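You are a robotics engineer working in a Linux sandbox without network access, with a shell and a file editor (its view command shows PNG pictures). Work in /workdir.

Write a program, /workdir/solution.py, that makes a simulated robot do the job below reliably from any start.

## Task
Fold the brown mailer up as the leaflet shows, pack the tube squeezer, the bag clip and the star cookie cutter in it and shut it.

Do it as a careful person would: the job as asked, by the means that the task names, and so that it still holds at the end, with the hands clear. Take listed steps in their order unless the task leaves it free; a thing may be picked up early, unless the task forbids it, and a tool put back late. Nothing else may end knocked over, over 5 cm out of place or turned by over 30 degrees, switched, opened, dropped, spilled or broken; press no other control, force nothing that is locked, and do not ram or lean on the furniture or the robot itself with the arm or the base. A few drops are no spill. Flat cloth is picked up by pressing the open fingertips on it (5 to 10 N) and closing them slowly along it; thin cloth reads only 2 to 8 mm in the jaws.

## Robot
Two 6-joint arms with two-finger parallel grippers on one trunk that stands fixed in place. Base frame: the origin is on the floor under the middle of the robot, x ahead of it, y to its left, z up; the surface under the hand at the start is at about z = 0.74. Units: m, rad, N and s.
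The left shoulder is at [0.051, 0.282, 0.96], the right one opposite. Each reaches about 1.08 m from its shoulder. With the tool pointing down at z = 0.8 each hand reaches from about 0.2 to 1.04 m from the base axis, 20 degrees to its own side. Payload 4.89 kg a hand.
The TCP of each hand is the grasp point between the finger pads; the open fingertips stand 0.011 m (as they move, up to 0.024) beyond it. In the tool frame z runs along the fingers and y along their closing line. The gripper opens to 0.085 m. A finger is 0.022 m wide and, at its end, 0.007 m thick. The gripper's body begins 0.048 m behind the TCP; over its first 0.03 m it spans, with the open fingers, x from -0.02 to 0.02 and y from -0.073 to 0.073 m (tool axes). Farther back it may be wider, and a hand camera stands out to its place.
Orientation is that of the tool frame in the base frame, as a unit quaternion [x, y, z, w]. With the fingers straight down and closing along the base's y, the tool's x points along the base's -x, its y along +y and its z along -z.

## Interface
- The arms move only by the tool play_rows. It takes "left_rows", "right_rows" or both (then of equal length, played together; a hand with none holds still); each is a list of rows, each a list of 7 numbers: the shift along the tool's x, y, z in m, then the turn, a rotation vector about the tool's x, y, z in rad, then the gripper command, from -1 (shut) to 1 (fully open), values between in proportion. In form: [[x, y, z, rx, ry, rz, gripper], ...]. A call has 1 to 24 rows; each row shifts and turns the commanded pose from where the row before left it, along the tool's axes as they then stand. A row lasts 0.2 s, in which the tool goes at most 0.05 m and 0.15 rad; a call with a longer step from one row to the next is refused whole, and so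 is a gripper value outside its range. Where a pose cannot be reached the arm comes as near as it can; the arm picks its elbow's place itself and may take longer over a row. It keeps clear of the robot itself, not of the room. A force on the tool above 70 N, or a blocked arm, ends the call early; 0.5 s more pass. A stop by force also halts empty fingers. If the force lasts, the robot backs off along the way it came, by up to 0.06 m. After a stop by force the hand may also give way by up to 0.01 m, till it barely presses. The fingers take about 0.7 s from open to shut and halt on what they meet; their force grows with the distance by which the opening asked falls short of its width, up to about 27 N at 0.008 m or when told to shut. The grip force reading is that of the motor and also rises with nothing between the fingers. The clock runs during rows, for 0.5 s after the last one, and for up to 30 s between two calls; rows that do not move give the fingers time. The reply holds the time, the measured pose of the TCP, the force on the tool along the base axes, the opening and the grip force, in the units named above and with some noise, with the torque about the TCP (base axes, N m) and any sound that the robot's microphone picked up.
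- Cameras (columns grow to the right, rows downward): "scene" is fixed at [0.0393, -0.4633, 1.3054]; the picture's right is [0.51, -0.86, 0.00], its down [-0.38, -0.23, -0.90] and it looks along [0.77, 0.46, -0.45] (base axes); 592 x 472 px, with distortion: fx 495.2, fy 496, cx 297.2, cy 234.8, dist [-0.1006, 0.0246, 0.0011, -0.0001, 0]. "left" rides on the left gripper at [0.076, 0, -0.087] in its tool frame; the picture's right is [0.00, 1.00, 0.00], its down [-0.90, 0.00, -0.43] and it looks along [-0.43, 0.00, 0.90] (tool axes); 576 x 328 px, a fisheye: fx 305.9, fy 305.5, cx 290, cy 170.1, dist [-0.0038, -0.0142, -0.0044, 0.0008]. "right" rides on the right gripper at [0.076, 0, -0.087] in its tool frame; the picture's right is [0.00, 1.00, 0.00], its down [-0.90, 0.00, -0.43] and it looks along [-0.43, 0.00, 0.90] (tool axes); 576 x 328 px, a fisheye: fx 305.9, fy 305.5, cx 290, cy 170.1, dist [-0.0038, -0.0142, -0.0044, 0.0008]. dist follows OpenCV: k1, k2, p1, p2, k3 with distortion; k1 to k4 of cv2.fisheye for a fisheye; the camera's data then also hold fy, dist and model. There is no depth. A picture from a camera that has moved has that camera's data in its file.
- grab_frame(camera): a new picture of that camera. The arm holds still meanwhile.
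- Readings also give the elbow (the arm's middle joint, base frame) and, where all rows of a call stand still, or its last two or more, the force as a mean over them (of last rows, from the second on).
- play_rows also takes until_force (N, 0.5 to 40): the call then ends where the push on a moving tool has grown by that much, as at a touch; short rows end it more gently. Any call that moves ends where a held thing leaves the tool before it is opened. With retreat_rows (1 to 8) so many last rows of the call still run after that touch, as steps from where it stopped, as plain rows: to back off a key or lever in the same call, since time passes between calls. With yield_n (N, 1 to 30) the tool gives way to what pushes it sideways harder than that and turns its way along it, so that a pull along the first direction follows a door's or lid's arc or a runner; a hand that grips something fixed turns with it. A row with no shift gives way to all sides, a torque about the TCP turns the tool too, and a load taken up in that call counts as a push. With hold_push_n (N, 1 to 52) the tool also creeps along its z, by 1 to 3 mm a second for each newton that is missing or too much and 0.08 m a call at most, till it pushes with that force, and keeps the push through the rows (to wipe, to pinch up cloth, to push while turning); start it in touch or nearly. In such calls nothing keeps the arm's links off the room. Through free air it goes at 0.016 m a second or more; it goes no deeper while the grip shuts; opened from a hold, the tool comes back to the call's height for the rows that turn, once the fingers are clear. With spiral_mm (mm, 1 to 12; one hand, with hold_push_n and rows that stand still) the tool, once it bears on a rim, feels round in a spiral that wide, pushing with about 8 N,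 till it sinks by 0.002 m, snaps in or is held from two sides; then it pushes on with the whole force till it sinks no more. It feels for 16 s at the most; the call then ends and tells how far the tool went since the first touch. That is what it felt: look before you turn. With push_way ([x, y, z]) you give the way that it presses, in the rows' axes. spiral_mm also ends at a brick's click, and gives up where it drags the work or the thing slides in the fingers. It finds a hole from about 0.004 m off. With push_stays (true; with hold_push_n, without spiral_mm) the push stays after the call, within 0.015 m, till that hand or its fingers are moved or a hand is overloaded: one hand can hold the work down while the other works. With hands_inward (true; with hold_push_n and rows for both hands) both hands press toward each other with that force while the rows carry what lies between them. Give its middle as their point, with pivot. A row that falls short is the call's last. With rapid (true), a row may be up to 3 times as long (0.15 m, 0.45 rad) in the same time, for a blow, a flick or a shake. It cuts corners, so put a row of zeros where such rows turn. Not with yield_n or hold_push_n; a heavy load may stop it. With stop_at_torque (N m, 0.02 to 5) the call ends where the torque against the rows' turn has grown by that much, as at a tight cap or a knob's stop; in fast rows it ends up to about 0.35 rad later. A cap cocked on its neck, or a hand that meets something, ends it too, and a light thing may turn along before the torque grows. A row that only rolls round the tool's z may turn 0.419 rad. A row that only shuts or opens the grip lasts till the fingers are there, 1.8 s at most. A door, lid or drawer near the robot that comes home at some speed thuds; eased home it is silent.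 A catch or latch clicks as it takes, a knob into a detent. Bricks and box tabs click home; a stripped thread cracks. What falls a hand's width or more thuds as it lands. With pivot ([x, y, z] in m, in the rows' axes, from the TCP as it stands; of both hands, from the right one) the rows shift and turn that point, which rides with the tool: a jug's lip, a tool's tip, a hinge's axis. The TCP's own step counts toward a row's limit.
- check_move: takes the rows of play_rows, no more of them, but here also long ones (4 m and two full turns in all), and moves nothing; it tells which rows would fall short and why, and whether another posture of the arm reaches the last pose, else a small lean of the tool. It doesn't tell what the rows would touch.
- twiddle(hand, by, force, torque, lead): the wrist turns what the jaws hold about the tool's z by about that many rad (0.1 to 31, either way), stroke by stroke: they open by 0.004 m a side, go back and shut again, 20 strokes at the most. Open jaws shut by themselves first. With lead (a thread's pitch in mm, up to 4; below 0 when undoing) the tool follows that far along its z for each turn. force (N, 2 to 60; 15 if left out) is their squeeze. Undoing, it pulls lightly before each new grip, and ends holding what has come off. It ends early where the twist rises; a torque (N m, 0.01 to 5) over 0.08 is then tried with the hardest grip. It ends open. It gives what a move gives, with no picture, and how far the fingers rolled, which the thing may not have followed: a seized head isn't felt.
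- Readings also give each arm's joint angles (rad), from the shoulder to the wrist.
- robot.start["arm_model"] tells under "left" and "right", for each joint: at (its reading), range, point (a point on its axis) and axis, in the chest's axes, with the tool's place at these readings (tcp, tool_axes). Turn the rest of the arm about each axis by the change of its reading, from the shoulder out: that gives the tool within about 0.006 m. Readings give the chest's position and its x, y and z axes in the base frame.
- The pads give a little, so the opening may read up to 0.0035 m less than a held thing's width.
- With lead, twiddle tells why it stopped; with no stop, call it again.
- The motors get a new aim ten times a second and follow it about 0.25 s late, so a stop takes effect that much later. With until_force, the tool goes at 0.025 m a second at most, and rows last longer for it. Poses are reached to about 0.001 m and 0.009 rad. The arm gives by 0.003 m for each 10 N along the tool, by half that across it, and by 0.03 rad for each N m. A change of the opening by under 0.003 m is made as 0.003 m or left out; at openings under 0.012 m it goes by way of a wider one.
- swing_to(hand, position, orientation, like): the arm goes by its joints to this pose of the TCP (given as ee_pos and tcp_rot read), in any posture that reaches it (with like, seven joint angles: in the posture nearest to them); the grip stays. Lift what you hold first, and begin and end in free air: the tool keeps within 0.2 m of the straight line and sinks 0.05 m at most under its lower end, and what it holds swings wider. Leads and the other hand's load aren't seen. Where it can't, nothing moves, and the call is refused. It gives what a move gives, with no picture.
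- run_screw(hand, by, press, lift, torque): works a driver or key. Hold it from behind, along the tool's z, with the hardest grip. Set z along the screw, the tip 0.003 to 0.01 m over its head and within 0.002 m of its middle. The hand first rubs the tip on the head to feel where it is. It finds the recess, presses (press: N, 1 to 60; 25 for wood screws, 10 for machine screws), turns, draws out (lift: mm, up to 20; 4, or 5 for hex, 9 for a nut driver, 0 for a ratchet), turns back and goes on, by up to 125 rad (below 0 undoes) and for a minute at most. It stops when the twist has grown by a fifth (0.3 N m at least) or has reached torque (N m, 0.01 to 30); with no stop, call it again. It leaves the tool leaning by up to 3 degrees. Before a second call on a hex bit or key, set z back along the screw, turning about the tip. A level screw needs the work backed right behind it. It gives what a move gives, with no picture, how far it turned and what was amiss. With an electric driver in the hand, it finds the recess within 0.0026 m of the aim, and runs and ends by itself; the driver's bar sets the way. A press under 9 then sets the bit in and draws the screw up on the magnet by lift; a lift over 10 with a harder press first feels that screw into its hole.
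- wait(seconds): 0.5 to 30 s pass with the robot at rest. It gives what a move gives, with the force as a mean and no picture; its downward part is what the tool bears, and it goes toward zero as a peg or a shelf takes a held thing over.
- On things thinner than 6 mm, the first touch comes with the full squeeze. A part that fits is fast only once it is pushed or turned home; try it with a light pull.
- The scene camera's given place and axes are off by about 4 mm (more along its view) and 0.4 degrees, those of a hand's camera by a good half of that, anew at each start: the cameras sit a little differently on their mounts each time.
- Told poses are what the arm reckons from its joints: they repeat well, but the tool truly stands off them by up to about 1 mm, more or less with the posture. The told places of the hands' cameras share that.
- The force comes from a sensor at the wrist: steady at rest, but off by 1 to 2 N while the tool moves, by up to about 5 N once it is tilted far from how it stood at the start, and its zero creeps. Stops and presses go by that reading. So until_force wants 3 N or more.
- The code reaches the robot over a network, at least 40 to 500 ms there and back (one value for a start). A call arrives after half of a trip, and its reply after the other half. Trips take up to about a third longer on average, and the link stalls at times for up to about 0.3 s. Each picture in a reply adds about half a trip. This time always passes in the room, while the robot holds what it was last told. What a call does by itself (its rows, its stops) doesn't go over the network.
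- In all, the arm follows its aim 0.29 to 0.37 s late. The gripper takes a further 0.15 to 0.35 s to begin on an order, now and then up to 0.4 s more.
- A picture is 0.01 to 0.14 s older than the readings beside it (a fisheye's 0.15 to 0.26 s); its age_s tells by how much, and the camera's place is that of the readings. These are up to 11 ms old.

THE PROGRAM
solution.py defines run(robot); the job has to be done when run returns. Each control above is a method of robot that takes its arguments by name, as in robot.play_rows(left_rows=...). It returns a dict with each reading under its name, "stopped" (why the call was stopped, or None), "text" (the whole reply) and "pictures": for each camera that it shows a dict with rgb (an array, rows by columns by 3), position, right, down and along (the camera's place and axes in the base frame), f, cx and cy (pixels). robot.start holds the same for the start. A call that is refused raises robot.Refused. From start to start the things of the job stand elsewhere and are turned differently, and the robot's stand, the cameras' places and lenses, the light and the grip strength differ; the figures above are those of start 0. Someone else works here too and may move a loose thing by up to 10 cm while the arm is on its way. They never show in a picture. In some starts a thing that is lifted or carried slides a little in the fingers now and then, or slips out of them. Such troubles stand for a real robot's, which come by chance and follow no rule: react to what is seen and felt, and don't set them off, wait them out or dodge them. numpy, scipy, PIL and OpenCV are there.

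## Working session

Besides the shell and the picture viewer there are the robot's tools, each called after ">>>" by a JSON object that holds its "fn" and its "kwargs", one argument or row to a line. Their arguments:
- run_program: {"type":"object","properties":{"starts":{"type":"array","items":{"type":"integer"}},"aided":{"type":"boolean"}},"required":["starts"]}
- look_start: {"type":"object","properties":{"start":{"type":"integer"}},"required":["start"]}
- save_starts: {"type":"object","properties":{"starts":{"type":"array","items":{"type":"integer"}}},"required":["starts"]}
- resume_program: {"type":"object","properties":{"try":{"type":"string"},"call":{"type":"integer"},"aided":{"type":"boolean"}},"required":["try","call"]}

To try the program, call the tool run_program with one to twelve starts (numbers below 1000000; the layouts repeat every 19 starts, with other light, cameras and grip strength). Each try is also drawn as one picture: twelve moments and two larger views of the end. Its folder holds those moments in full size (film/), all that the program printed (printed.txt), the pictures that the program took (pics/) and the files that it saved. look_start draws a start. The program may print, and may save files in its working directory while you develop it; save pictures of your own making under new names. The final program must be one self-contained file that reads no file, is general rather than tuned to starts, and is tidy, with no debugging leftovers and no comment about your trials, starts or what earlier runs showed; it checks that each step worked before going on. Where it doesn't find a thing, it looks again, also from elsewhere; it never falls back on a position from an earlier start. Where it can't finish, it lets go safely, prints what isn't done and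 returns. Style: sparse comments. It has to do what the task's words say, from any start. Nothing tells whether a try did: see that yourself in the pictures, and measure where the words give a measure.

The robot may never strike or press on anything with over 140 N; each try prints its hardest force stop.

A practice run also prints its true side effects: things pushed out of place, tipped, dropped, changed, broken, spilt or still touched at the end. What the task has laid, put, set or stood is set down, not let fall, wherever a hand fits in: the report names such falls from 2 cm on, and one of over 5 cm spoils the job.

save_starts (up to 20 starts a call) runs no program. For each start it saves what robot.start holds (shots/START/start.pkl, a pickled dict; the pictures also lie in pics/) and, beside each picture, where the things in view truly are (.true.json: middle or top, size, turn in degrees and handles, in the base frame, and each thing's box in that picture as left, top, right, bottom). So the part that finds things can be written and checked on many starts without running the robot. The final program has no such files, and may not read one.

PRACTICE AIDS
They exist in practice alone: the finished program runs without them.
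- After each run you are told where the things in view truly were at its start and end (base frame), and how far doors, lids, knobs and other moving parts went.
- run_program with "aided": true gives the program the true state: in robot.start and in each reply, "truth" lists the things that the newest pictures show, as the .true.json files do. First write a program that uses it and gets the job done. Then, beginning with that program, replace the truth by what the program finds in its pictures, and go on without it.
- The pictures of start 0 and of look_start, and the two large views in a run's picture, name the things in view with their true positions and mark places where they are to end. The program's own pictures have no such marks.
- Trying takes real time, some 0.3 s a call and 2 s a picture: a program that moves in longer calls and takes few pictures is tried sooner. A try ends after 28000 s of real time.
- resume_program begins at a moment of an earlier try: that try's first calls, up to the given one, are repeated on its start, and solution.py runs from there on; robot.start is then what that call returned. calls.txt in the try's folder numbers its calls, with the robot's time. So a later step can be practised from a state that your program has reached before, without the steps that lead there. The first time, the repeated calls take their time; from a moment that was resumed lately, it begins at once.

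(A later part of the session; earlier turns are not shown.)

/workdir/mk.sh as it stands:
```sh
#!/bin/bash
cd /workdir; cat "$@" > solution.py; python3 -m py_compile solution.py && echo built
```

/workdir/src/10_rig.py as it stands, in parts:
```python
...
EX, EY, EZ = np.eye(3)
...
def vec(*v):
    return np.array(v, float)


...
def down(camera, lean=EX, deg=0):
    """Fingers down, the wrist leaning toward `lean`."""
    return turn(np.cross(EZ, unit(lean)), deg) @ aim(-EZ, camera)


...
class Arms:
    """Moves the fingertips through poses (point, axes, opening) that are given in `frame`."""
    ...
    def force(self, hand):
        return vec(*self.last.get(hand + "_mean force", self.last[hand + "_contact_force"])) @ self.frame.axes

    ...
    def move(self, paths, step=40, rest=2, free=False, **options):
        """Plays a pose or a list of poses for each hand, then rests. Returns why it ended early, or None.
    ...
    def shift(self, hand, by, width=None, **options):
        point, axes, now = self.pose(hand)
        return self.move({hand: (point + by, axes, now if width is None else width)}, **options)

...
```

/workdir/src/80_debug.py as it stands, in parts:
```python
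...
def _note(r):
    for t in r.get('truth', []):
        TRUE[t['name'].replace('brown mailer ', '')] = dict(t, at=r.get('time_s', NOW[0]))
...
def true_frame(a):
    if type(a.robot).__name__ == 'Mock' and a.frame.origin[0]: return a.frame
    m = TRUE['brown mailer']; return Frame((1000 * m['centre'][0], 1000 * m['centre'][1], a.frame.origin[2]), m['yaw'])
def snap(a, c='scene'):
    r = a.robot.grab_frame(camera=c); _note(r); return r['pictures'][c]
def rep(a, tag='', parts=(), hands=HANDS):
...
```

>>> {"fn": "resume_program", "kwargs": {
  "try": "027_start4",
  "call": 145,
  "aided": true
}}

```text
start 4: the program ran to its end; ended at 426 s after 39 calls; force stops 0; side effects: post mailer is still touched; picture: runs/028_start4/film.png
truly, at the start (base frame, m): brown mailer middle [0.616, -0.037, 0.741], turned -101.0 degrees; tube squeezer middle [0.724, -0.266, 0.748], turned 28.0 degrees; brown mailer inside top [0.62, -0.038, 0.743], turned -101.0 degrees; bag clip middle [0.76, 0.167, 0.748], turned 44.0 degrees; star cookie cutter middle [0.602, 0.307, 0.748], turned 109.0 degrees; brown mailer right inner wall middle [0.58, -0.228, 0.741], turned to -0.0 degrees (shut 90.0, open 0.0); brown mailer right wall top middle [0.586, -0.194, 0.741], turned to -0.0 degrees (shut 90.0, open 0.0); brown mailer right front ear middle [0.515, -0.133, 0.741], turned to -0.0 degrees (shut 90.0, open 0.0); brown mailer right outer wall middle [0.593, -0.16, 0.741], turned to -0.0 degrees (shut 90.0, open 0.0); brown mailer left inner wall middle [0.653, 0.153, 0.741], turned to -0.0 degrees (shut 90.0, open 0.0); brown mailer right back ear middle [0.675, -0.163, 0.741], turned to 0.0 degrees (shut 90.0, open 0.0); brown mailer left wall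 top middle [0.647, 0.119, 0.741], turned to -0.0 degrees (shut 90.0, open 0.0); brown mailer left front ear middle [0.558, 0.088, 0.741], turned to -0.0 degrees (shut 90.0, open 0.0); brown mailer left outer wall middle [0.64, 0.085, 0.741], turned to -0.0 degrees (shut 90.0, open 0.0); brown mailer front wall middle [0.535, -0.022, 0.741], turned to 0.0 degrees (shut 90.0, open 0.0); brown mailer left back ear middle [0.718, 0.058, 0.741], turned to 0.0 degrees (shut 90.0, open 0.0)
truly, at the end (base frame, m): brown mailer middle [0.57, 0.098, 0.741], turned -89.0 degrees; tube squeezer middle [0.56, -0.42, 0.748], turned 0.0 degrees; brown mailer inside top [0.574, 0.098, 0.743], turned -89.0 degrees; bag clip middle [0.561, 0.56, 0.748], turned 0.0 degrees; star cookie cutter middle [0.661, 0.559, 0.748], turned 179.0 degrees; brown mailer front wall middle [0.516, 0.096, 0.773], turned to 85.6 degrees (shut 90.0, open 0.0); brown mailer back wall middle [0.626, 0.099, 0.773], turned to 80.7 degrees (shut 90.0, open 0.0); brown mailer right inner wall middle [0.572, -0.008, 0.81], turned to 75.1 degrees (shut 90.0, open 0.0); brown mailer left outer wall middle [0.567, 0.223, 0.742], turned to 0.1 degrees (shut 90.0, open 0.0); brown mailer left front ear middle [0.509, 0.208, 0.771], turned to -9.6 degrees (shut 90.0, open 0.0); brown mailer left back ear middle [0.628, 0.211, 0.77], turned to -13.0 degrees (shut 90.0, open 0.0); brown mailer right wall top middle [0.573, -0.036, 0.794], turned to 30.2 degrees (shut 90.0, open 0.0); brown mailer right back ear middle [0.606, 0.007, 0.775], turned to 87.1 degrees (shut 90.0, open 0.0); brown mailer right front ear middle [0.54, 0.007, 0.773], turned to 89.5 degrees (shut 90.0, open 0.0); brown mailer right lid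 wing middle [0.673, -0.005, 0.834], turned to 0.1 degrees (shut 90.0, open 0.0); brown mailer right outer wall middle [0.572, -0.016, 0.766], turned to 51.4 degrees (shut 90.0, open 0.0)
truly, parts that move: brown mailer right inner wall turns from 90 (shut) to 0 (open) degrees: -0 at the start, -0 to 135.7 on the way, 75.1 at the end; brown mailer right wall top turns from 90 (shut) to 0 (open) degrees: -0 at the start, -0.3 to 59.8 on the way, 30.2 at the end; brown mailer right front ear turns from 90 (shut) to 0 (open) degrees: -0 at the start, -23.1 to 157.5 on the way, 89.5 at the end; brown mailer right outer wall turns from 90 (shut) to 0 (open) degrees: -0 at the start, -0 to 90.4 on the way, 51.4 at the end; brown mailer left inner wall turns from 90 (shut) to 0 (open) degrees: -0 at the start, -0 to -0 on the way, 0 at the end; brown mailer right back ear turns from 90 (shut) to 0 (open) degrees: 0 at the start, -27.9 to 148.8 on the way, 87.1 at the end; brown mailer left wall top turns from 90 (shut) to 0 (open) degrees: -0 at the start, -0 to -0 on the way, -0 at the end; brown mailer left front ear turns from 90 (shut) to 0 (open) degrees: -0 at the start, -23.1 to 0.2 on the way, -9.6 at the end
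7.8] F[ 5.9 -0.6  4.2] w60.5 row=-0.0 rwt=12.6 riw=39.0 fw=85.6 bw=81.0 rfe=92.1 rbe=87.0?
ajar t=372 r:[240.7  -0.3   4.7] F[-0.7 -0.3  0.3] w60.1 row=0.2 rwt=0.8 riw=19.0 fw=85.6 bw=81.0 rfe=92.1 rbe=87.0?
again t=374 r:[231.    0.    4.8] F[ 4.4 -1.6  1.5] w60.1 row=-0.0 rwt=0.7 riw=19.8 fw=85.6 bw=81.0 rfe=92.1 rbe=87.0?
to 30 t=378 r:[205.7   0.2  46.8] F[ 1.7 -0.4 -0.1] w60.1 row=11.6 rwt=7.2 riw=30.1 fw=85.6 bw=81.0 rfe=92.1 rbe=87.0?
to 51 t=381 r:[172.9  -0.1  75.7] F[ 3.3 -0.9  0.9] w60.1 row=25.2 rwt=13.3 riw=43.0 fw=85.6 bw=81.0 rfe=92.1 rbe=87.0
over (91, 15, 20, 30) t=385 r:[80.6 -0.2 89.7] F[ 1.5 -0.8  1.7] w60.1 row=72.3 rwt=12.5 riw=66.0 fw=85.6 bw=81.0 rfe=92.1 rbe=87.0
over (91, 57, 0, 30) t=387 r:[68.6 -0.4 70.5] F[ 0.5 -0.6  2.5] w60.5 row=76.8 rwt=12.0 riw=91.7 fw=85.6 bw=81.0 rfe=92.1 rbe=87.0
press t=388 r:[68.4 -0.2 65.2] F[0.3 0.4 2.8] w60.1 row=76.9 rwt=12.0 riw=102.6 fw=85.6 bw=81.0 rfe=92.1 rbe=87.0
press t=390 r:[67.8 -0.4 63.5] F[-0.  -0.7  7.8] w60.8 row=77.7 rwt=11.6 riw=105.6 fw=85.6 bw=81.1 rfe=92.1 rbe=88.1
press t=392 r:[67.6  0.  62.8] F[-1.2 -2.3 16.3] w62.0 row=78.3 rwt=10.1 riw=107.7 fw=85.6 bw=81.4 rfe=92.1 rbe=88.1
held t=396 r:[66.2 -0.1 61.5] F[-2.6 -1.8 15.2] w61.6 row=79.5 rwt=9.8 riw=110.2 fw=85.6 bw=82.3 rfe=92.1 rbe=87.2
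  NOTE 398 ['stopped in row 4 (right hand): the held thing left the tool; the commanded pose is now the measured one']
off t=403 r:[197.   -0.8  92.3] F[ 1.2 -1.1  0.7] w60.1 row=43.5 rwt=1.5 riw=64.0 fw=85.6 bw=80.7 rfe=92.1 rbe=87.0?
before t=407 r:[153.4   0.7  71.7] F[ 1.2 -0.4  1. ] w51.1 row=43.9 rwt=1.5 riw=64.3 fw=85.6 bw=80.7 rfe=92.1 rbe=87.0
roll (90, 90) t=412 r:[76.2  0.6 52.8] F[ 3.3 -0.2  2.8] w48.8 row=86.7 rwt=4.5 riw=93.4 fw=85.6 bw=80.7 rfe=92.1 rbe=88.7
roll (90, 120) t=414 r:[75.5  0.6 39.1] F[ 1.3 -0.7  1.6] w42.1 row=88.1 rwt=8.3 riw=115.4 fw=85.6 bw=80.7 rfe=92.1 rbe=89.0
roll (90, 150) t=416 r:[79.4  0.8 26.9] F[-1.1 -1.4  2.2] w31.2 row=90.4 rwt=10.8 riw=135.7 fw=85.6 bw=80.9 rfe=91.7 rbe=89.9
roll (90, 180) t=418 r:[89.7  1.1 19.6] F[ 0.2 -1.2  8.9] w10.9 row=90.4 rwt=55.7 riw=121.7 fw=85.6 bw=81.0 rfe=90.0 rbe=90.0
squeezed t=420 r:[90.9  1.5 15.9] F[ 1.5 -1.1  9.1] w9.4 row=90.4 rwt=59.8 riw=119.8 fw=85.7 bw=81.0 rfe=89.9 rbe=89.9
opened t=423 r:[90.1 -0.  16.7] F[-1.4 -0.3  0. ] w30.4 row=89.8 rwt=47.3 riw=118.0 fw=85.6 bw=81.0 rfe=89.5 rbe=89.4
off t=425 r:[ 90.8   0.4 116.9] F[-0.1 -0.7  0.2] w30.4 row=51.4 rwt=30.2 riw=75.1 fw=85.6 bw=80.7 rfe=89.5 rbe=87.1
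```

```bash
cd /workdir; tail -7 runs/028_start4/calls.txt | tr '\n' ';'; cat > src/x5.py <<'E'

def run(robot):
    a=Arms(robot); _note(robot.start); snap(a); a.frame=true_frame(a); h='right'; s='right'
    P = [s + ' outer wall', s + ' wall top', s + ' inner wall', 'front wall', 'back wall', 'box']
    a.width[h]=9.5
    R=down(-EY,-EY,30)
    a.move({h:[(vec(90,0,18),down(-EY),14),(vec(90,15,26),R,14)]},step=10); rep(a,'tilted',P,(h,))
    a.move({h:(vec(90,15,26),R,8)},rest=4); rep(a,'shut',P,(h,))
    for k in range(9):
        a.shift(h,-2.5*EZ,step=2); rep(a,'down',P,(h,))
        if a.force(h)[2]>26: break
    snap(a,'left'); snap(a,'right'); snap(a)
    a.shift(h,6*EZ,step=3); rep(a,'up',P,(h,))
    a.shift(h,0*EZ,30,rest=4); rep(a,'open',P,(h,))
    a.shift(h,-100*R[:,2]); rep(a,'off',P,(h,))
E
./mk.sh src/10_rig.py src/40_fold.py src/50_side.py src/80_debug.py src/x5.py
```

```text
178 417.9 s play_rows;179 418.1 s grab_frame;180 420.0 s play_rows;181 423.0 s play_rows;182 424.8 s play_rows;183 425.1 s grab_frame;184 425.3 s grab_frame;built
```

>>> {"fn": "resume_program", "kwargs": {
  "try": "028_start4",
  "call": 180,
  "aided": true
}}

```text
start 4: the program ran to its end; ended at 448 s after 18 calls; force stops 0; side effects: post mailer is still touched; picture: runs/029_start4/film.png
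truly, at the start (base frame, m): brown mailer middle [0.616, -0.037, 0.741], turned -101.0 degrees; tube squeezer middle [0.724, -0.266, 0.748], turned 28.0 degrees; brown mailer inside top [0.62, -0.038, 0.743], turned -101.0 degrees; bag clip middle [0.76, 0.167, 0.748], turned 44.0 degrees; star cookie cutter middle [0.602, 0.307, 0.748], turned 109.0 degrees; brown mailer right inner wall middle [0.58, -0.228, 0.741], turned to -0.0 degrees (shut 90.0, open 0.0); brown mailer right wall top middle [0.586, -0.194, 0.741], turned to -0.0 degrees (shut 90.0, open 0.0); brown mailer right front ear middle [0.515, -0.133, 0.741], turned to -0.0 degrees (shut 90.0, open 0.0); brown mailer right outer wall middle [0.593, -0.16, 0.741], turned to -0.0 degrees (shut 90.0, open 0.0); brown mailer left inner wall middle [0.653, 0.153, 0.741], turned to -0.0 degrees (shut 90.0, open 0.0); brown mailer right back ear middle [0.675, -0.163, 0.741], turned to 0.0 degrees (shut 90.0, open 0.0); brown mailer left wall top middle [0.647, 0.119, 0.741], turned to -0.0 degrees (shut 90.0, open 0.0); brown mailer left front ear middle [0.558, 0.088, 0.741], turned to -0.0 degrees (shut 90.0, open 0.0); brown mailer left outer wall middle [0.64, 0.085, 0.741], turned to -0.0 degrees (shut 90.0, open 0.0); brown mailer front wall middle [0.535, -0.022, 0.741], turned to 0.0 degrees (shut 90.0, open 0.0); brown mailer left back ear middle [0.718, 0.058, 0.741], turned to 0.0 degrees (shut 90.0, open 0.0)
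truly, at the end (base frame, m): brown mailer middle [0.571, 0.097, 0.741], turned -90.0 degrees; tube squeezer middle [0.56, -0.42, 0.748], turned 0.0 degrees; star cookie cutter middle [0.661, 0.559, 0.748], turned 179.0 degrees; brown mailer front wall middle [0.517, 0.097, 0.773], turned to 85.5 degrees (shut 90.0, open 0.0); brown mailer right inner wall middle [0.571, -0.005, 0.805], turned to 74.7 degrees (shut 90.0, open 0.0); brown mailer back wall middle [0.628, 0.097, 0.773], turned to 81.0 degrees (shut 90.0, open 0.0); brown mailer right front ear middle [0.54, 0.007, 0.773], turned to 89.3 degrees (shut 90.0, open 0.0); brown mailer right wall top middle [0.571, -0.035, 0.795], turned to 39.7 degrees (shut 90.0, open 0.0); brown mailer left outer wall middle [0.571, 0.222, 0.742], turned to 0.2 degrees (shut 90.0, open 0.0); brown mailer left front ear middle [0.514, 0.209, 0.771], turned to -9.6 degrees (shut 90.0, open 0.0); brown mailer left back ear middle [0.632, 0.209, 0.77], turned to -13.0 degrees (shut 90.0, open 0.0); brown mailer right outer wall middle [0.571, -0.016, 0.766], turned to 51.8 degrees (shut 90.0, open 0.0); brown mailer right back ear middle [0.605, 0.005, 0.775], turned to 85.4 degrees (shut 90.0, open 0.0); brown mailer left wall top middle [0.571, 0.257, 0.742], turned to 0.0 degrees (shut 90.0, open 0.0); brown mailer lid middle [0.672, 0.097, 0.834], turned to -43.5 degrees (shut 90.0, open 0.0); brown mailer left lid wing middle [0.672, 0.202, 0.834], turned to 0.0 degrees (shut 90.0, open 0.0)
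truly, parts that move: brown mailer right inner wall turns from 90 (shut) to 0 (open) degrees: -0 at the start, -0 to 135.7 on the way, 74.7 at the end; brown mailer right wall top turns from 90 (shut) to 0 (open) degrees: -0 at the start, -0 to 72.5 on the way, 39.7 at the end; brown mailer right front ear turns from 90 (shut) to 0 (open) degrees: -0 at the start, -0 to 92.1 on the way, 89.3 at the end; brown mailer right outer wall turns from 90 (shut) to 0 (open) degrees: -0 at the start, -0 to 90.4 on the way, 51.8 at the end; brown mailer left inner wall turns from 90 (shut) to 0 (open) degrees: -0 at the start, -0 to -0 on the way, -0 at the end; brown mailer right back ear turns from 90 (shut) to 0 (open) degrees: 0 at the start, 0 to 90 on the way, 85.4 at the end; brown mailer left wall top turns from 90 (shut) to 0 (open) degrees: -0 at the start, -0 to -0 on the way, 0 at the end; brown mailer left front ear turns from 90 (shut) to 0 (open) degrees: -0 at the start, -9.6 to -0 on the way, -9.6 at the end
tilted t=423 r:[89.6 14.  22.5] F[ 0.5 -0.6  0.2] w15.2 row=90.3 rwt=51.1 riw=121.2 fw=85.6 bw=81.0 box[2.1 3. ]2
shut t=426 r:[89.8 13.6 22.4] F[ 2.4 -0.6  0. ] w10.1 row=90.4 rwt=58.9 riw=119.9 fw=85.6 bw=81.0 box[0.1 5. ]1
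down t=427 r:[89.8 13.9 22.3] F[ 3.3 -2.7  3.8] w10.1 row=90.4 rwt=59.6 riw=119.5 fw=85.6 bw=81.0 box[0.1 5. ]1
down t=429 r:[89.8 14.2 20.4] F[ 3.4 -1.   5.5] w9.7 row=90.4 rwt=60.4 riw=119.1 fw=85.6 bw=81.0 box[0.1 5. ]1
down t=430 r:[90.1 14.4 18.5] F[ 5.4 -0.4  5.4] w9.7 row=90.4 rwt=60.5 riw=119.0 fw=85.6 bw=81.0 box[0.1 5. ]1
down t=432 r:[89.9 14.3 15.5] F[ 5.1 -0.4  5.5] w9.7 row=90.4 rwt=60.6 riw=119.0 fw=85.6 bw=81.0 box[0.1 5. ]1
down t=434 r:[89.8 14.4 12.9] F[ 4.5 -0.3  5.8] w9.7 row=90.4 rwt=60.7 riw=118.9 fw=85.6 bw=81.0 box[0.1 5. ]1
down t=435 r:[89.7 14.5 11.4] F[ 4.5 -0.2  8.4] w9.7 row=90.4 rwt=61.0 riw=118.6 fw=85.6 bw=81.0 box[0.1 5. ]1
down t=437 r:[89.7 14.4 11.1] F[ 2.7 -1.8 12.3] w9.7 row=90.3 rwt=61.6 riw=118.1 fw=85.6 bw=81.0 box[0.1 5. ]1
down t=439 r:[89.6 14.3 10.1] F[ 3.3 -2.4 16.7] w9.7 row=90.0 rwt=69.5 riw=110.6 fw=85.6 bw=81.0 box[0.1 5. ]1
down t=440 r:[89.6 14.3  9.8] F[ 3.8 -2.7 21.1] w9.7 row=90.0 rwt=71.6 riw=108.5 fw=85.6 bw=81.2 box[0.1 5. ]1
up t=443 r:[89.5 14.3  9.7] F[ 2.2 -1.3  9.2] w9.7 row=90.0 rwt=72.5 riw=107.6 fw=85.6 bw=81.4 box[0.1 5. ]1
open t=446 r:[89.  13.8 10.5] F[ 0.6 -1.1  8.2] w30.4 row=90.2 rwt=72.1 riw=107.0 fw=85.6 bw=81.5 box[0.1 5. ]1
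off t=448 r:[ 89.8 -35.1  92.3] F[ 0.4 -0.6 -0.6] w30.4 row=51.8 rwt=39.7 riw=74.7 fw=85.5 bw=81.0 box[3.  1.9]-1
```

```bash
cd /workdir && ls -la . src w runs | head -120 && cat src/10_rig.py
```

```text
.:
total 60
drwxr-xr-x  9 agent agent  4096 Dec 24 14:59 .
drwxr-xr-x 22 root  root   4096 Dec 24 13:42 ..
drwxr-xr-x  2 agent agent  4096 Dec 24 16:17 __pycache__
-rwxr-xr-x  1 agent agent    97 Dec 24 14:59 mk.sh
drwxr-xr-x  2 agent agent  4096 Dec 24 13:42 pics
drwxr-xr-x 39 agent agent  4096 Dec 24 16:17 runs
drwxr-xr-x 21 agent agent  4096 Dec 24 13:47 shots
-rw-r--r--  1 agent agent 19905 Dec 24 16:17 solution.py
drwxr-xr-x  2 agent agent  4096 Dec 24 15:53 src
drwxr-xr-x  3 agent agent  4096 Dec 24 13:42 start0
drwxr-xr-x  2 agent agent  4096 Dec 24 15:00 w

runs:
total 156
drwxr-xr-x 39 agent agent 4096 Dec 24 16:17 .
drwxr-xr-x  9 agent agent 4096 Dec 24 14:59 ..
drwxr-xr-x  4 agent agent 4096 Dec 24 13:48 002_start0
drwxr-xr-x  4 agent agent 4096 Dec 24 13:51 003_start4
drwxr-xr-x  4 agent agent 4096 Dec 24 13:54 004_start4
drwxr-xr-x  4 agent agent 4096 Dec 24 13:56 005_start4
drwxr-xr-x  4 agent agent 4096 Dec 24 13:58 006_start4
drwxr-xr-x  4 agent agent 4096 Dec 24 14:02 007_start4
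drwxr-xr-x  4 agent agent 4096 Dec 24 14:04 008_start4
drwxr-xr-x  4 agent agent 4096 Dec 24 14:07 009_start4
drwxr-xr-x  4 agent agent 4096 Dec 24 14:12 010_start4
drwxr-xr-x  4 agent agent 4096 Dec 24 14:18 011_start4
drwxr-xr-x  4 agent agent 4096 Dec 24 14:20 012_start4
drwxr-xr-x  4 agent agent 4096 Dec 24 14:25 013_start4
drwxr-xr-x  4 agent agent 4096 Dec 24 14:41 014_start4
drwxr-xr-x  4 agent agent 4096 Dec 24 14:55 015_start0
drwxr-xr-x  4 agent agent 4096 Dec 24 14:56 015_start1
drwxr-xr-x  4 agent agent 4096 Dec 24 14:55 015_start2
drwxr-xr-x  4 agent agent 4096 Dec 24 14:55 015_start3
drwxr-xr-x  4 agent agent 4096 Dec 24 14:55 015_start4
drwxr-xr-x  4 agent agent 4096 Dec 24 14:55 015_start5
drwxr-xr-x  4 agent agent 4096 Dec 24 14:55 015_start6
drwxr-xr-x  4 agent agent 4096 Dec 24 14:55 015_start7
drwxr-xr-x  4 agent agent 4096 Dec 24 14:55 015_start8
drwxr-xr-x  4 agent agent 4096 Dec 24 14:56 015_start9
drwxr-xr-x  4 agent agent 4096 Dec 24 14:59 016_start4
drwxr-xr-x  4 agent agent 4096 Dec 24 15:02 017_start4
drwxr-xr-x  4 agent agent 4096 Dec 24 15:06 018_start4
drwxr-xr-x  4 agent agent 4096 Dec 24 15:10 019_start4
drwxr-xr-x  4 agent agent 4096 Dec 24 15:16 020_start4
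drwxr-xr-x  4 agent agent 4096 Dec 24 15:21 021_start4
drwxr-xr-x  4 agent agent 4096 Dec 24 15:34 022_start4
drwxr-xr-x  4 agent agent 4096 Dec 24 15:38 023_start4
drwxr-xr-x  4 agent agent 4096 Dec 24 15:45 024_start4
drwxr-xr-x  4 agent agent 4096 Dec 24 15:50 025_start4
drwxr-xr-x  4 agent agent 4096 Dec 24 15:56 026_start4
drwxr-xr-x  4 agent agent 4096 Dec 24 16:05 027_start4
drwxr-xr-x  4 agent agent 4096 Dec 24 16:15 028_start4
drwxr-xr-x  4 agent agent 4096 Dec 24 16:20 029_start4

src:
total 56
drwxr-xr-x 2 agent agent 4096 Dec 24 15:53 .
drwxr-xr-x 9 agent agent 4096 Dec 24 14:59 ..
-rw-r--r-- 1 agent agent 6511 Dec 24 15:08 10_rig.py
-rw-r--r-- 1 agent agent 6091 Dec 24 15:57 40_fold.py
-rw-r--r-- 1 agent agent 4999 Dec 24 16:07 50_side.py
-rw-r--r-- 1 agent agent 1585 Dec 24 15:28 80_debug.py
-rw-r--r-- 1 agent agent  858 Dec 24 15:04 x1.py
-rw-r--r-- 1 agent agent 2680 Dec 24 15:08 x2.py
-rw-r--r-- 1 agent agent  222 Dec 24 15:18 x3.py
-rw-r--r-- 1 agent agent 1224 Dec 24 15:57 x4.py
-rw-r--r-- 1 agent agent  719 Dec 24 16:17 x5.py

w:
total 10032
drwxr-xr-x 2 agent agent    4096 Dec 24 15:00 .
drwxr-xr-x 9 agent agent    4096 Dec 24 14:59 ..
-rw-r--r-- 1 agent agent 1556027 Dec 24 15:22 a.png
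-rw-r--r-- 1 agent agent 1505152 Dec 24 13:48 b.png
-rw-r--r-- 1 agent agent    8095 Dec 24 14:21 base.py
-rw-r--r-- 1 agent agent    1061 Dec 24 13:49 cam.py
-rw-r--r-- 1 agent agent 2385990 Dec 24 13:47 m0.png
-rw-r--r-- 1 agent agent 2207253 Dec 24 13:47 m12.png
-rw-r--r-- 1 agent agent  357023 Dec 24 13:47 m18.png
-rw-r--r-- 1 agent agent 2210596 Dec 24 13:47 m6.png
-rw-r--r-- 1 agent agent    4318 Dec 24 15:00 mock.py
-rw-r--r-- 1 agent agent    1069 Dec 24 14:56 mos.py
-rwxr-xr-x 1 agent agent     110 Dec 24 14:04 pr.sh
-rw-r--r-- 1 agent agent     734 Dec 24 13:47 tab.py
import re

import cv2
import numpy as np
from scipy.spatial.transform import Rotation

HANDS = ("left", "right")
OTHER = {"left": "right", "right": "left"}
SIDE = {"left": 1, "right": -1}
EX, EY, EZ = np.eye(3)
OPEN = 85.0


class Failed(Exception):
    pass


def vec(*v):
    return np.array(v, float)


def unit(v):
    return np.asarray(v, float) / np.linalg.norm(v)


def sin(deg):
    return np.sin(np.radians(deg))


def cos(deg):
    return np.cos(np.radians(deg))


def wrap(deg, span=360):
    return (deg + span / 2) % span - span / 2


def turn(axis, deg):
    return Rotation.from_rotvec(np.radians(deg) * np.asarray(axis, float)).as_matrix()


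def aim(way, camera):
    """Tool axes with the fingers along `way` and the hand camera on the side of `camera`."""
    z = unit(way)
    x = unit(camera - z * (camera @ z))
    return np.column_stack([x, np.cross(z, x), z])


def down(camera, lean=EX, deg=0):
    """Fingers down, the wrist leaning toward `lean`."""
    return turn(np.cross(EZ, unit(lean)), deg) @ aim(-EZ, camera)


def finger_length(width):
    """How far the fingertips stand beyond the TCP at this opening."""
    return np.sqrt(57.5 ** 2 - (width / 2 - 5.5) ** 2) - 33


class Frame:
    """A place on the table top; all lengths are in mm and all angles in degrees."""

    def __init__(self, origin, yaw):
        self.origin, self.yaw, self.axes = vec(*origin), yaw, turn(EZ, yaw)

    def out(self, p):
        return np.asarray(p, float) @ self.axes.T + self.origin

    def into(self, p):
        return (np.asarray(p, float) - self.origin) @ self.axes


class Arms:
    """Moves the fingertips through poses (point, axes, opening) that are given in `frame`."""

    def __init__(self, robot):
        self.robot, self.last = robot, robot.start
        self.frame = Frame((0, 0, 740), 0)
        self.goal = {h: self.measured(h) for h in HANDS}
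        self.width = {h: min(self.opening(h), OPEN) for h in HANDS}
        self.heard, self.dropped = "", False

    def opening(self, hand):
        return 1000 * self.last[hand + "_gripper_width"]

    def measured(self, hand):
        return 1000 * vec(*self.last[hand + "_ee_pos"]), Rotation.from_quat(self.last[hand + "_tcp_rot"]).as_matrix()

    def pose(self, hand):
        tcp, axes = self.goal[hand]
        tip = tcp + axes[:, 2] * finger_length(self.width[hand])
        return self.frame.into(tip), self.frame.axes.T @ axes, self.width[hand]

    def tip(self, hand):
        tcp, axes = self.measured(hand)
        return self.frame.into(tcp + axes[:, 2] * finger_length(min(self.opening(hand), OPEN)))

    def force(self, hand):
        return vec(*self.last.get(hand + "_mean force", self.last[hand + "_contact_force"])) @ self.frame.axes

    def _state(self, hand, point, axes, width):
        """A pose as numbers to interpolate: point, lean, roll (within the wrist's range) and opening."""
        axes = self.frame.axes @ axes
        lean = Rotation.align_vectors([axes[:, 2]], [-EZ])[0]
        x = -lean.inv().apply(axes[:, 0])
        middle = -20 * SIDE[hand]
        roll = middle + wrap(np.degrees(np.arctan2(x[1], x[0])) - middle)
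        return vec(*point, *lean.as_rotvec()[:2], np.radians(roll), width)

    def _steps(self, states, step):
        """Cuts the legs between the states into steps that fit in a row."""
        steps = {h: [self._state(h, *self.pose(h))] for h in states}
        for i in range(max(map(len, states.values()))):
            legs = {h: (steps[h][-1], s[min(i, len(s) - 1)] - steps[h][-1]) for h, s in states.items()}
            count = 1
            for _, d in legs.values():
                angle = np.linalg.norm(d[3:5]) + abs(d[5])
                count = max(count, (np.linalg.norm(d[:3]) + 24 * angle) / step, angle / 0.14, abs(d[6]) / 20)
            count = int(np.ceil(count - 1e-6))
            for hand, (begin, d) in legs.items():
                steps[hand] += [begin + d * k / count for k in range(1, count + 1)]
        return {h: s[1:] for h, s in steps.items()}

    def _row(self, hand, state):
        axes = Rotation.from_rotvec([*state[3:5], 0]).as_matrix() @ turn(EZ, np.degrees(state[5])) @ down(-EX)
        tcp = self.frame.out(state[:3]) - axes[:, 2] * finger_length(state[6])
        old_tcp, old_axes = self.goal[hand]
        self.goal[hand], self.width[hand] = (tcp, axes), state[6]
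        spin = Rotation.from_matrix(old_axes.T @ axes).as_rotvec()
        return [float(x) for x in (*((tcp - old_tcp) @ old_axes / 1000), *spin, np.clip(2 * state[6] / OPEN - 1, -1, 1))]

    def move(self, paths, step=40, rest=2, free=False, **options):
        """Plays a pose or a list of poses for each hand, then rests. Returns why it ended early, or None.

        `free` says that the hands end in free air, where the commanded pose can be taken from the readings."""
        states = {h: [self._state(h, *pose) for pose in (p if isinstance(p, list) else [p])] for h, p in paths.items()}
        states = self._steps(states, step)
        states = {h: s + s[-1:] * rest for h, s in states.items()}
        while left := len(next(iter(states.values()))):
            count = left if left <= 24 else min(24, left - 4)
            rows = {h + "_rows": [self._row(h, state) for state in s[:count]] for h, s in states.items()}
            self.take(self.robot.play_rows(**rows, **options))
            why = self.last["stopped"]
            for hand in states:
                off = np.linalg.norm(self.measured(hand)[0] - self.goal[hand][0])
                if why or off > 4 + np.linalg.norm(self.force(hand)) or free and count == left:
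                    self.goal[hand] = self.measured(hand)
            if why and "left the tool" not in why:
                return why
            if why:
                self.dropped = True
                count = min(int(re.search(r"row (\d+)", self.last["text"])[1]), left - 1)
            states = {h: s[count:] for h, s in states.items()}
            if count < left:
                states = self._steps(states, 45)
        return None

    def take(self, reply):
        self.last = reply
        self.heard += reply["text"]

    def shift(self, hand, by, width=None, **options):
        point, axes, now = self.pose(hand)
        return self.move({hand: (point + by, axes, now if width is None else width)}, **options)

    def wait(self, seconds):
        self.take(self.robot.wait(seconds=seconds))

    def picture(self, hand):
        return self.robot.grab_frame(camera=hand)["pictures"][hand]
```

```bash
cd /workdir && cat src/40_fold.py src/50_side.py src/80_debug.py
```

```text
CARD = 3.0
WALL = 62.5


class Crease:
    """A level fold line through `point`, whose panel lies flat along `out`."""

    def __init__(self, point, out, length, bow=0):
        self.point, self.out, self.length, self.bow = vec(*point), vec(*out), length, bow

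    def along(self, deg):
        return cos(deg) * self.out + sin(deg) * EZ

    def edge(self, deg):
        return self.point + self.length * self.along(deg)

    def pusher(self, corner, tilt, width):
        """The pose that puts the lower edge of the fingers' inward side at `corner`."""
        outward = self.along(-tilt)
        return corner + 11 * outward, aim(-self.along(90 - tilt), outward), width

    def behind(self, edge, deg, tilt, depth, width):
        """Fingers behind a panel that ends at `edge` and points along `deg`, reaching `depth` past that end."""
        corner = edge - CARD / 2 * self.along(deg + 90) - depth * self.along(max(deg, 90 - tilt))
        return self.pusher(corner, tilt, width)


def hold(arms, hand, point, axes, force=24):
    """Presses the card on the table with shut fingers."""
    arms.move({hand: [(point + 90 * EZ, axes, 0), (point + 6 * EZ, axes, 0)]}, free=True)
    zero = arms.force(hand)
    arms.shift(hand, -12 * EZ, step=4)
    for _ in range(4):
        felt = arms.force(hand) - zero
        error = felt - force * EZ
        if np.abs(error).max() < 4:
            break
        arms.shift(hand, np.clip(0.3 * error, -4, 4), step=3)
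    rep(arms, f'hold {felt}', (), (hand,))


def prise(arms, hand, crease, width, arm, ajar, tilts, depth, P=()):
    """Bends a flat panel's last `arm` mm up by friction on its edge so that they stay ajar, then scoops the panel.

    Returns the fingers' pose for each further angle of the panel."""
    def at(r, z):
        return crease.pusher(crease.point * (1, 1, 0) + r * crease.out + z * EZ, 0, width)

    r, z = crease.length + 6, 0.5
    arms.move({hand: [at(r, 70), at(r, 5)]}, free=True)
    zero = arms.force(hand)
    while z > -3.5 and (arms.force(hand) - zero)[2] < 1.8:
        z -= 0.7
        arms.move({hand: at(r, z)})
    rep(arms, f'table {z:.1f}', P, (hand,))
    r = crease.length
    for _ in range(12):
        arms.move({hand: at(r, z)}, step=2)
        felt = (arms.force(hand) - zero) @ crease.out
        if felt > 9:
            break
        r -= np.clip((10.5 - felt) / 3.5, 0.6, 1.5)
    found = (arms.tip(hand) - crease.point) @ crease.out - 11 - crease.length
    rep(arms, f'in {r - crease.length:.1f} {felt:.1f} found {found:.1f}', P, (hand,))
    r -= found
    crease.point += found * crease.out

    def lifted(deg):
        edge = crease.point + (crease.length - arm) * crease.out + (arm + r - crease.length) * crease.along(deg)
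        return crease.behind(edge, deg, 0, -z, width)

    def pose(deg):
        edge = crease.point + (crease.length - crease.bow) * crease.along(deg)
        tilt = np.interp(deg, *tilts) * np.clip((crease.length * sin(min(deg, 90)) - 15) / 14, 0, 1)
        return crease.behind(edge, deg, tilt, np.interp(deg + tilt, [55, 85], [10, depth]), width)

    sweep(arms, hand, lifted, ajar * np.linspace(0, 1, 21)[1:] ** 1.5, P)
    arms.wait(2)
    arms.move({hand: [lifted(0.8 * ajar), at(r + 10, 0.6 * arm * sin(ajar)), at(r + 10, 5)]}, step=10); rep(arms, 'ajar', P, (hand,))
    begin = np.degrees(15 / crease.length)
    arms.move({hand: pose(begin)}, step=4); rep(arms, 'again', P, (hand,))
    sweep(arms, hand, pose, begin + (30 - begin) * np.linspace(0, 1, 15)[1:] ** 2, P)
    return pose


def sweep(arms, hand, pose, angles, P, **options):
    arms.move({hand: [pose(d) for d in angles]}, **options); rep(arms, f'to {angles[-1]:.0f}', P, (hand,))


def raise_front(arms):
    P=['front wall','right front ear','box']
    hold(arms, "left", vec(0, 28, CARD), down(EY, EY, 20), 40)
    pose = prise(arms, "right", Crease((0, -51.5, 1.5), -EY, WALL, 0.7), OPEN, WALL, 36, ([90, 150], [30, 12]), 12, P)
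    sweep(arms, "right", pose, np.arange(33, 55, 3), P)
    sweep(arms, "right", pose, np.arange(60, 151, 6), P)
    arms.wait(7); rep(arms,'held',P)
    sweep(arms, "right", pose, np.linspace(150, 64, 9), P)
    arms.shift("right", vec(0, -30, 90), free=True)
    arms.shift("left", 100 * EZ, free=True); rep(arms,'end',P+['left front ear'])


def raise_back(arms):
    back = Crease((0, 51.5, 1.5), EY, 219.5, 3); P=['back wall','lid','tuck flap','box']
    hold(arms, "right", vec(0, -24, CARD), down(-EY, -EY, 4), 32)
    pose = prise(arms, "left", back, 76, 156.7, 30, ([0], [36]), 22, P)
    sweep(arms, "left", pose, np.arange(33, 50, 3), P)
    sweep(arms, "left", pose, np.arange(52, 81, 4), P)
    arms.wait(4); rep(arms,'held',P)
    sweep(arms, "left", pose, np.linspace(80, 40, 8), P)
    arms.shift("left", vec(0, 60, 0), free=True); rep(arms,'off',P); snap(arms)


def set_back(arms):
    flap = Crease((0, 51.5, 1.5), EY, 219.5, 3); P=['back wall','lid','tuck flap','left back ear','box']
    def wing(back, lid, width, away=0):
        way = flap.along(back + lid)
        axes = aim(-cos(15) * way + sin(15) * EX, -EX)
        return vec(-106, 51.5, 1.5) + 62.8 * flap.along(back) + 50 * way - away * axes[:, 2], axes, width

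    arms.shift("left", vec(-130, 0, 60))
    arms.move({"left": [wing(38, 4, OPEN, 110), wing(38, 4, OPEN, 0)]}, step=25); rep(arms,'astride',P); snap(arms)
    arms.move({"left": wing(38, 4, 0)}, rest=4); rep(arms,'pinched',P)
    knots = np.array([(38, 4), (60, -12), (100, -45), (130, -68), (150, -80)])
    path = [wing(*(a + (b - a) * k / 5), 0) for a, b in zip(knots, knots[1:]) for k in range(1, 6)]
    for i in(0,5,10,15):
        arms.move({"left": path[i:i+5]}, step=12); rep(arms,'bend',P)
    arms.wait(7); rep(arms,'held',P); snap(arms)
    arms.move({"left": [wing(b, l, 0) for b, l in np.linspace((150, -80), (88, -46), 7)]}, step=15); rep(arms,'back',P)
    arms.move({"left": [wing(88, -46, 50), wing(88, -46, 50, 90)]}, free=True); rep(arms,'off',P)
    arms.shift("right", 130 * EZ, free=True); snap(arms); rep(arms,'end',P+['box','front wall','left back ear','right back ear'])


def carry(arms, hand, places):
    """Slides the tray through these places by its front wall."""
    axes = down(-EX if abs(wrap(arms.frame.yaw + places[-1].yaw, 720)) < 180 else EX)
    arms.move({hand: [(vec(0, -56, 130), axes, 40), (vec(0, -56, 34), axes, 40)]}, step=30, rest=0)
    arms.move({hand: (vec(0, -53, 32), axes, 0)}, rest=4); rep(arms, 'pinched', ['front wall', 'box'], (hand,))
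    path = [(arms.frame.into(p.out((0, -51.5, 32))), turn(EZ, p.yaw - arms.frame.yaw) @ axes, 0) for p in places]
    arms.move({hand: path}, step=20); rep(arms, 'carried', ['front wall', 'box'], (hand,))
    arms.frame = places[-1]
    arms.move({hand: [(vec(0, -54, 34), axes, 36)]}, rest=3)
    arms.shift(hand, 110 * EZ, free=True)


def turn_ear(arms, hand, end):
    out = -SIDE[hand] * EX
    name = ('right' if out[0] > 0 else 'left') + (' front ear' if end < 0 else ' back ear'); P = [name, 'front wall' if end < 0 else 'back wall', 'box']

    def pose(deg, clear=0, radius=36):
        along, normal = cos(deg) * out - sin(deg) * end * EY, sin(deg) * out + cos(deg) * end * EY
        point = 90 * out + vec(0, 51.5 * end, 22) + radius * along + (1.5 + np.abs(normal) @ (11, 7.5, 0) + clear) * normal
        forward = np.interp(deg, [0, 40], [0, 18]) * (end > 0)
        return point, turn(EX, forward) @ down(out, out, np.interp(deg, [40, 90], [30, 12])), 0

    arms.move({hand: [pose(0, 27, 85), pose(0, 27)]}, step=25); rep(arms, 'behind', P, (hand,))
    for a, b in ((0, 40), (50, 90), (100, 130), (140, 160)):
        arms.move({hand: [pose(d) for d in range(a, b + 1, 10)]}, step=12); rep(arms, f'ear {b}', P, (hand,))
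    arms.wait(5); rep(arms, 'held', P, (hand,))
    arms.move({hand: [pose(d) for d in range(150, 69, -20)] + [pose(70, 60)]}, step=20, free=True); rep(arms, 'off', P, (hand,))


def stroke_ear(arms, hand, end):
    out = -SIDE[hand] * EX; P = ['front wall', 'back wall', 'box']
    axes = down(out, out, 5)
    arms.move({hand: [(91 * out + vec(0, 44 * end, z), axes, 0) for z in (95, 70)]}, free=True)
    arms.move({hand: [(91 * out + vec(0, y * end, z), axes, 0) for y, z in ((44, 60.5), (24, 58))]}, step=5); rep(arms, 'stroked', P, (hand,))
    arms.shift(hand, 30 * EZ, free=True); rep(arms, 'off', P, (hand,))


def raise_side(arms, hand):
    out = -SIDE[hand] * EX; s = 'right' if out[0] > 0 else 'left'
    P = [s + ' outer wall', s + ' wall top', s + ' inner wall', 'front wall', 'back wall', s + ' front ear', s + ' back ear']
    side = Crease(93.4 * out + 1.5 * EZ, out, 129.6, 4.5)
    pose = prise(arms, hand, side, 60, 64, 50, ([0], [32]), 20, P)
    sweep(arms, hand, pose, np.arange(33, 52, 3), P)

    def over(wall, top, tilt, reach):
        deg = wall + top + 32
        hinge = side.point + 63 * side.along(wall) + 6.7 * side.along(wall + top)
        return side.pusher(hinge + reach * side.along(deg) + 1.5 * side.along(deg - 90), tilt, 60)

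    for leg in ([(40, 10, 32, 38), (55, 10, 32, 34), (70, 10, 30, 32), (82, 12, 25, 30), (91, 15, 20, 30)], [(91, 30, 12, 30), (91, 45, 5, 30), (91, 57, 0, 30)]):
        arms.move({hand: [over(*k) for k in leg]}, step=10); rep(arms, f'over {leg[-1]}', P, (hand,))
    for k in range(3):
        arms.shift(hand, -5 * EZ, step=3); rep(arms, 'press', P, (hand,))
    arms.wait(4); rep(arms, 'held', P, (hand,))
    arms.move({hand: [over(91, 55, 0, 30), over(80, 45, 10, 30), over(60, 40, 20, 30), over(40, 35, 25, 30)]}, step=15)
    arms.shift(hand, 50 * out + 20 * EZ, free=True); rep(arms, 'off', P, (hand,)); snap(arms)


def roll_side(arms, hand):
    out = -SIDE[hand] * EX; s = 'right' if out[0] > 0 else 'left'
    P = [s + ' outer wall', s + ' wall top', s + ' inner wall', 'front wall', 'back wall', s + ' front ear', s + ' back ear']
    side = Crease(93.4 * out + 1.5 * EZ, out, 63)

    def pose(wall, fold, clear=0):
        lean = np.interp(fold, [90, 180], [40, 0])
        across, normal = side.along(-lean), side.along(wall + fold - 90)
        tip = side.edge(wall) + 6.7 * side.along(wall + min(fold - 20, 90)) + np.interp(fold, [100, 180], [30, 48]) * side.along(wall + fold)
        tip += (1.5 + 7.5 * max(across @ normal, 0) + clear) * normal
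        width = (94.9 - tip @ out) / cos(lean) if fold >= 90 else 52
        return tip + width / 2 * across, down(-EY, out, lean), width

    arms.move({hand: [pose(48, 70, 50), pose(48, 70, 10)]}, step=25); rep(arms, 'before', P, (hand,)); snap(arms)
    for leg in ([(58, 72), (68, 76), (78, 80), (86, 85), (90, 90)], [(90, f) for f in (100, 110, 120)], [(90, f) for f in (130, 140, 150)], [(90, f) for f in (160, 170, 180)]):
        arms.move({hand: [pose(*k) for k in leg]}, step=10); rep(arms, f'roll {leg[-1]}', P, (hand,)); snap(arms)
    point, axes, _ = pose(90, 180)
    arms.move({hand: (point - 4 * EZ, axes, 6.5)}, rest=4); rep(arms, 'squeezed', P, (hand,))
    arms.move({hand: (point, axes, 30)}, rest=4); rep(arms, 'opened', P, (hand,))
    arms.shift(hand, 100 * EZ, free=True); rep(arms, 'off', P, (hand,))


import pickle, time
np.set_printoptions(precision=1, suppress=True, linewidth=200)
TRUE = {}; NOW = [0]
def _note(r):
    for t in r.get('truth', []):
        TRUE[t['name'].replace('brown mailer ', '')] = dict(t, at=r.get('time_s', NOW[0]))
_take = Arms.take
def _dtake(s, r):
    _take(s, r); NOW[0] = r['time_s']; _note(r)
    ex = [l for l in r['text'].split('\n') if l and not l.startswith(('time_s', 'left_', 'right_', 'chest', 'left joints', 'right joints', 'head pan', 'picture', 'camera'))]
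    if ex and 'pictures' not in r or ex and not r['pictures']: print('  NOTE', round(r['time_s']), [e[:150].replace('the force on the tool changed by as much as was asked', 'touch') for e in ex])
Arms.take = _dtake
def true_frame(a):
    if type(a.robot).__name__ == 'Mock' and a.frame.origin[0]: return a.frame
    m = TRUE['brown mailer']; return Frame((1000 * m['centre'][0], 1000 * m['centre'][1], a.frame.origin[2]), m['yaw'])
def snap(a, c='scene'):
    r = a.robot.grab_frame(camera=c); _note(r); return r['pictures'][c]
def rep(a, tag='', parts=(), hands=HANDS):
    o = f"{tag} t={a.last['time_s']:.0f}"
    for h in hands: o += f" {h[0]}:{a.tip(h)} F{a.force(h)} w{a.opening(h):.1f}"
    for p in parts:
        t = TRUE.get(p, {}); fresh = t.get('at') == a.last['time_s']
        if p == 'box':
            f = true_frame(a); o += f" box{a.frame.into(f.origin)[:2]}{wrap(f.yaw - a.frame.yaw):.0f}" + ('' if TRUE['brown mailer']['at'] == a.last['time_s'] else '?')
        else: o += f" {''.join(w[0] for w in p.split())}={t.get('now')}{'' if fresh else '?'}"
    print(o)
```

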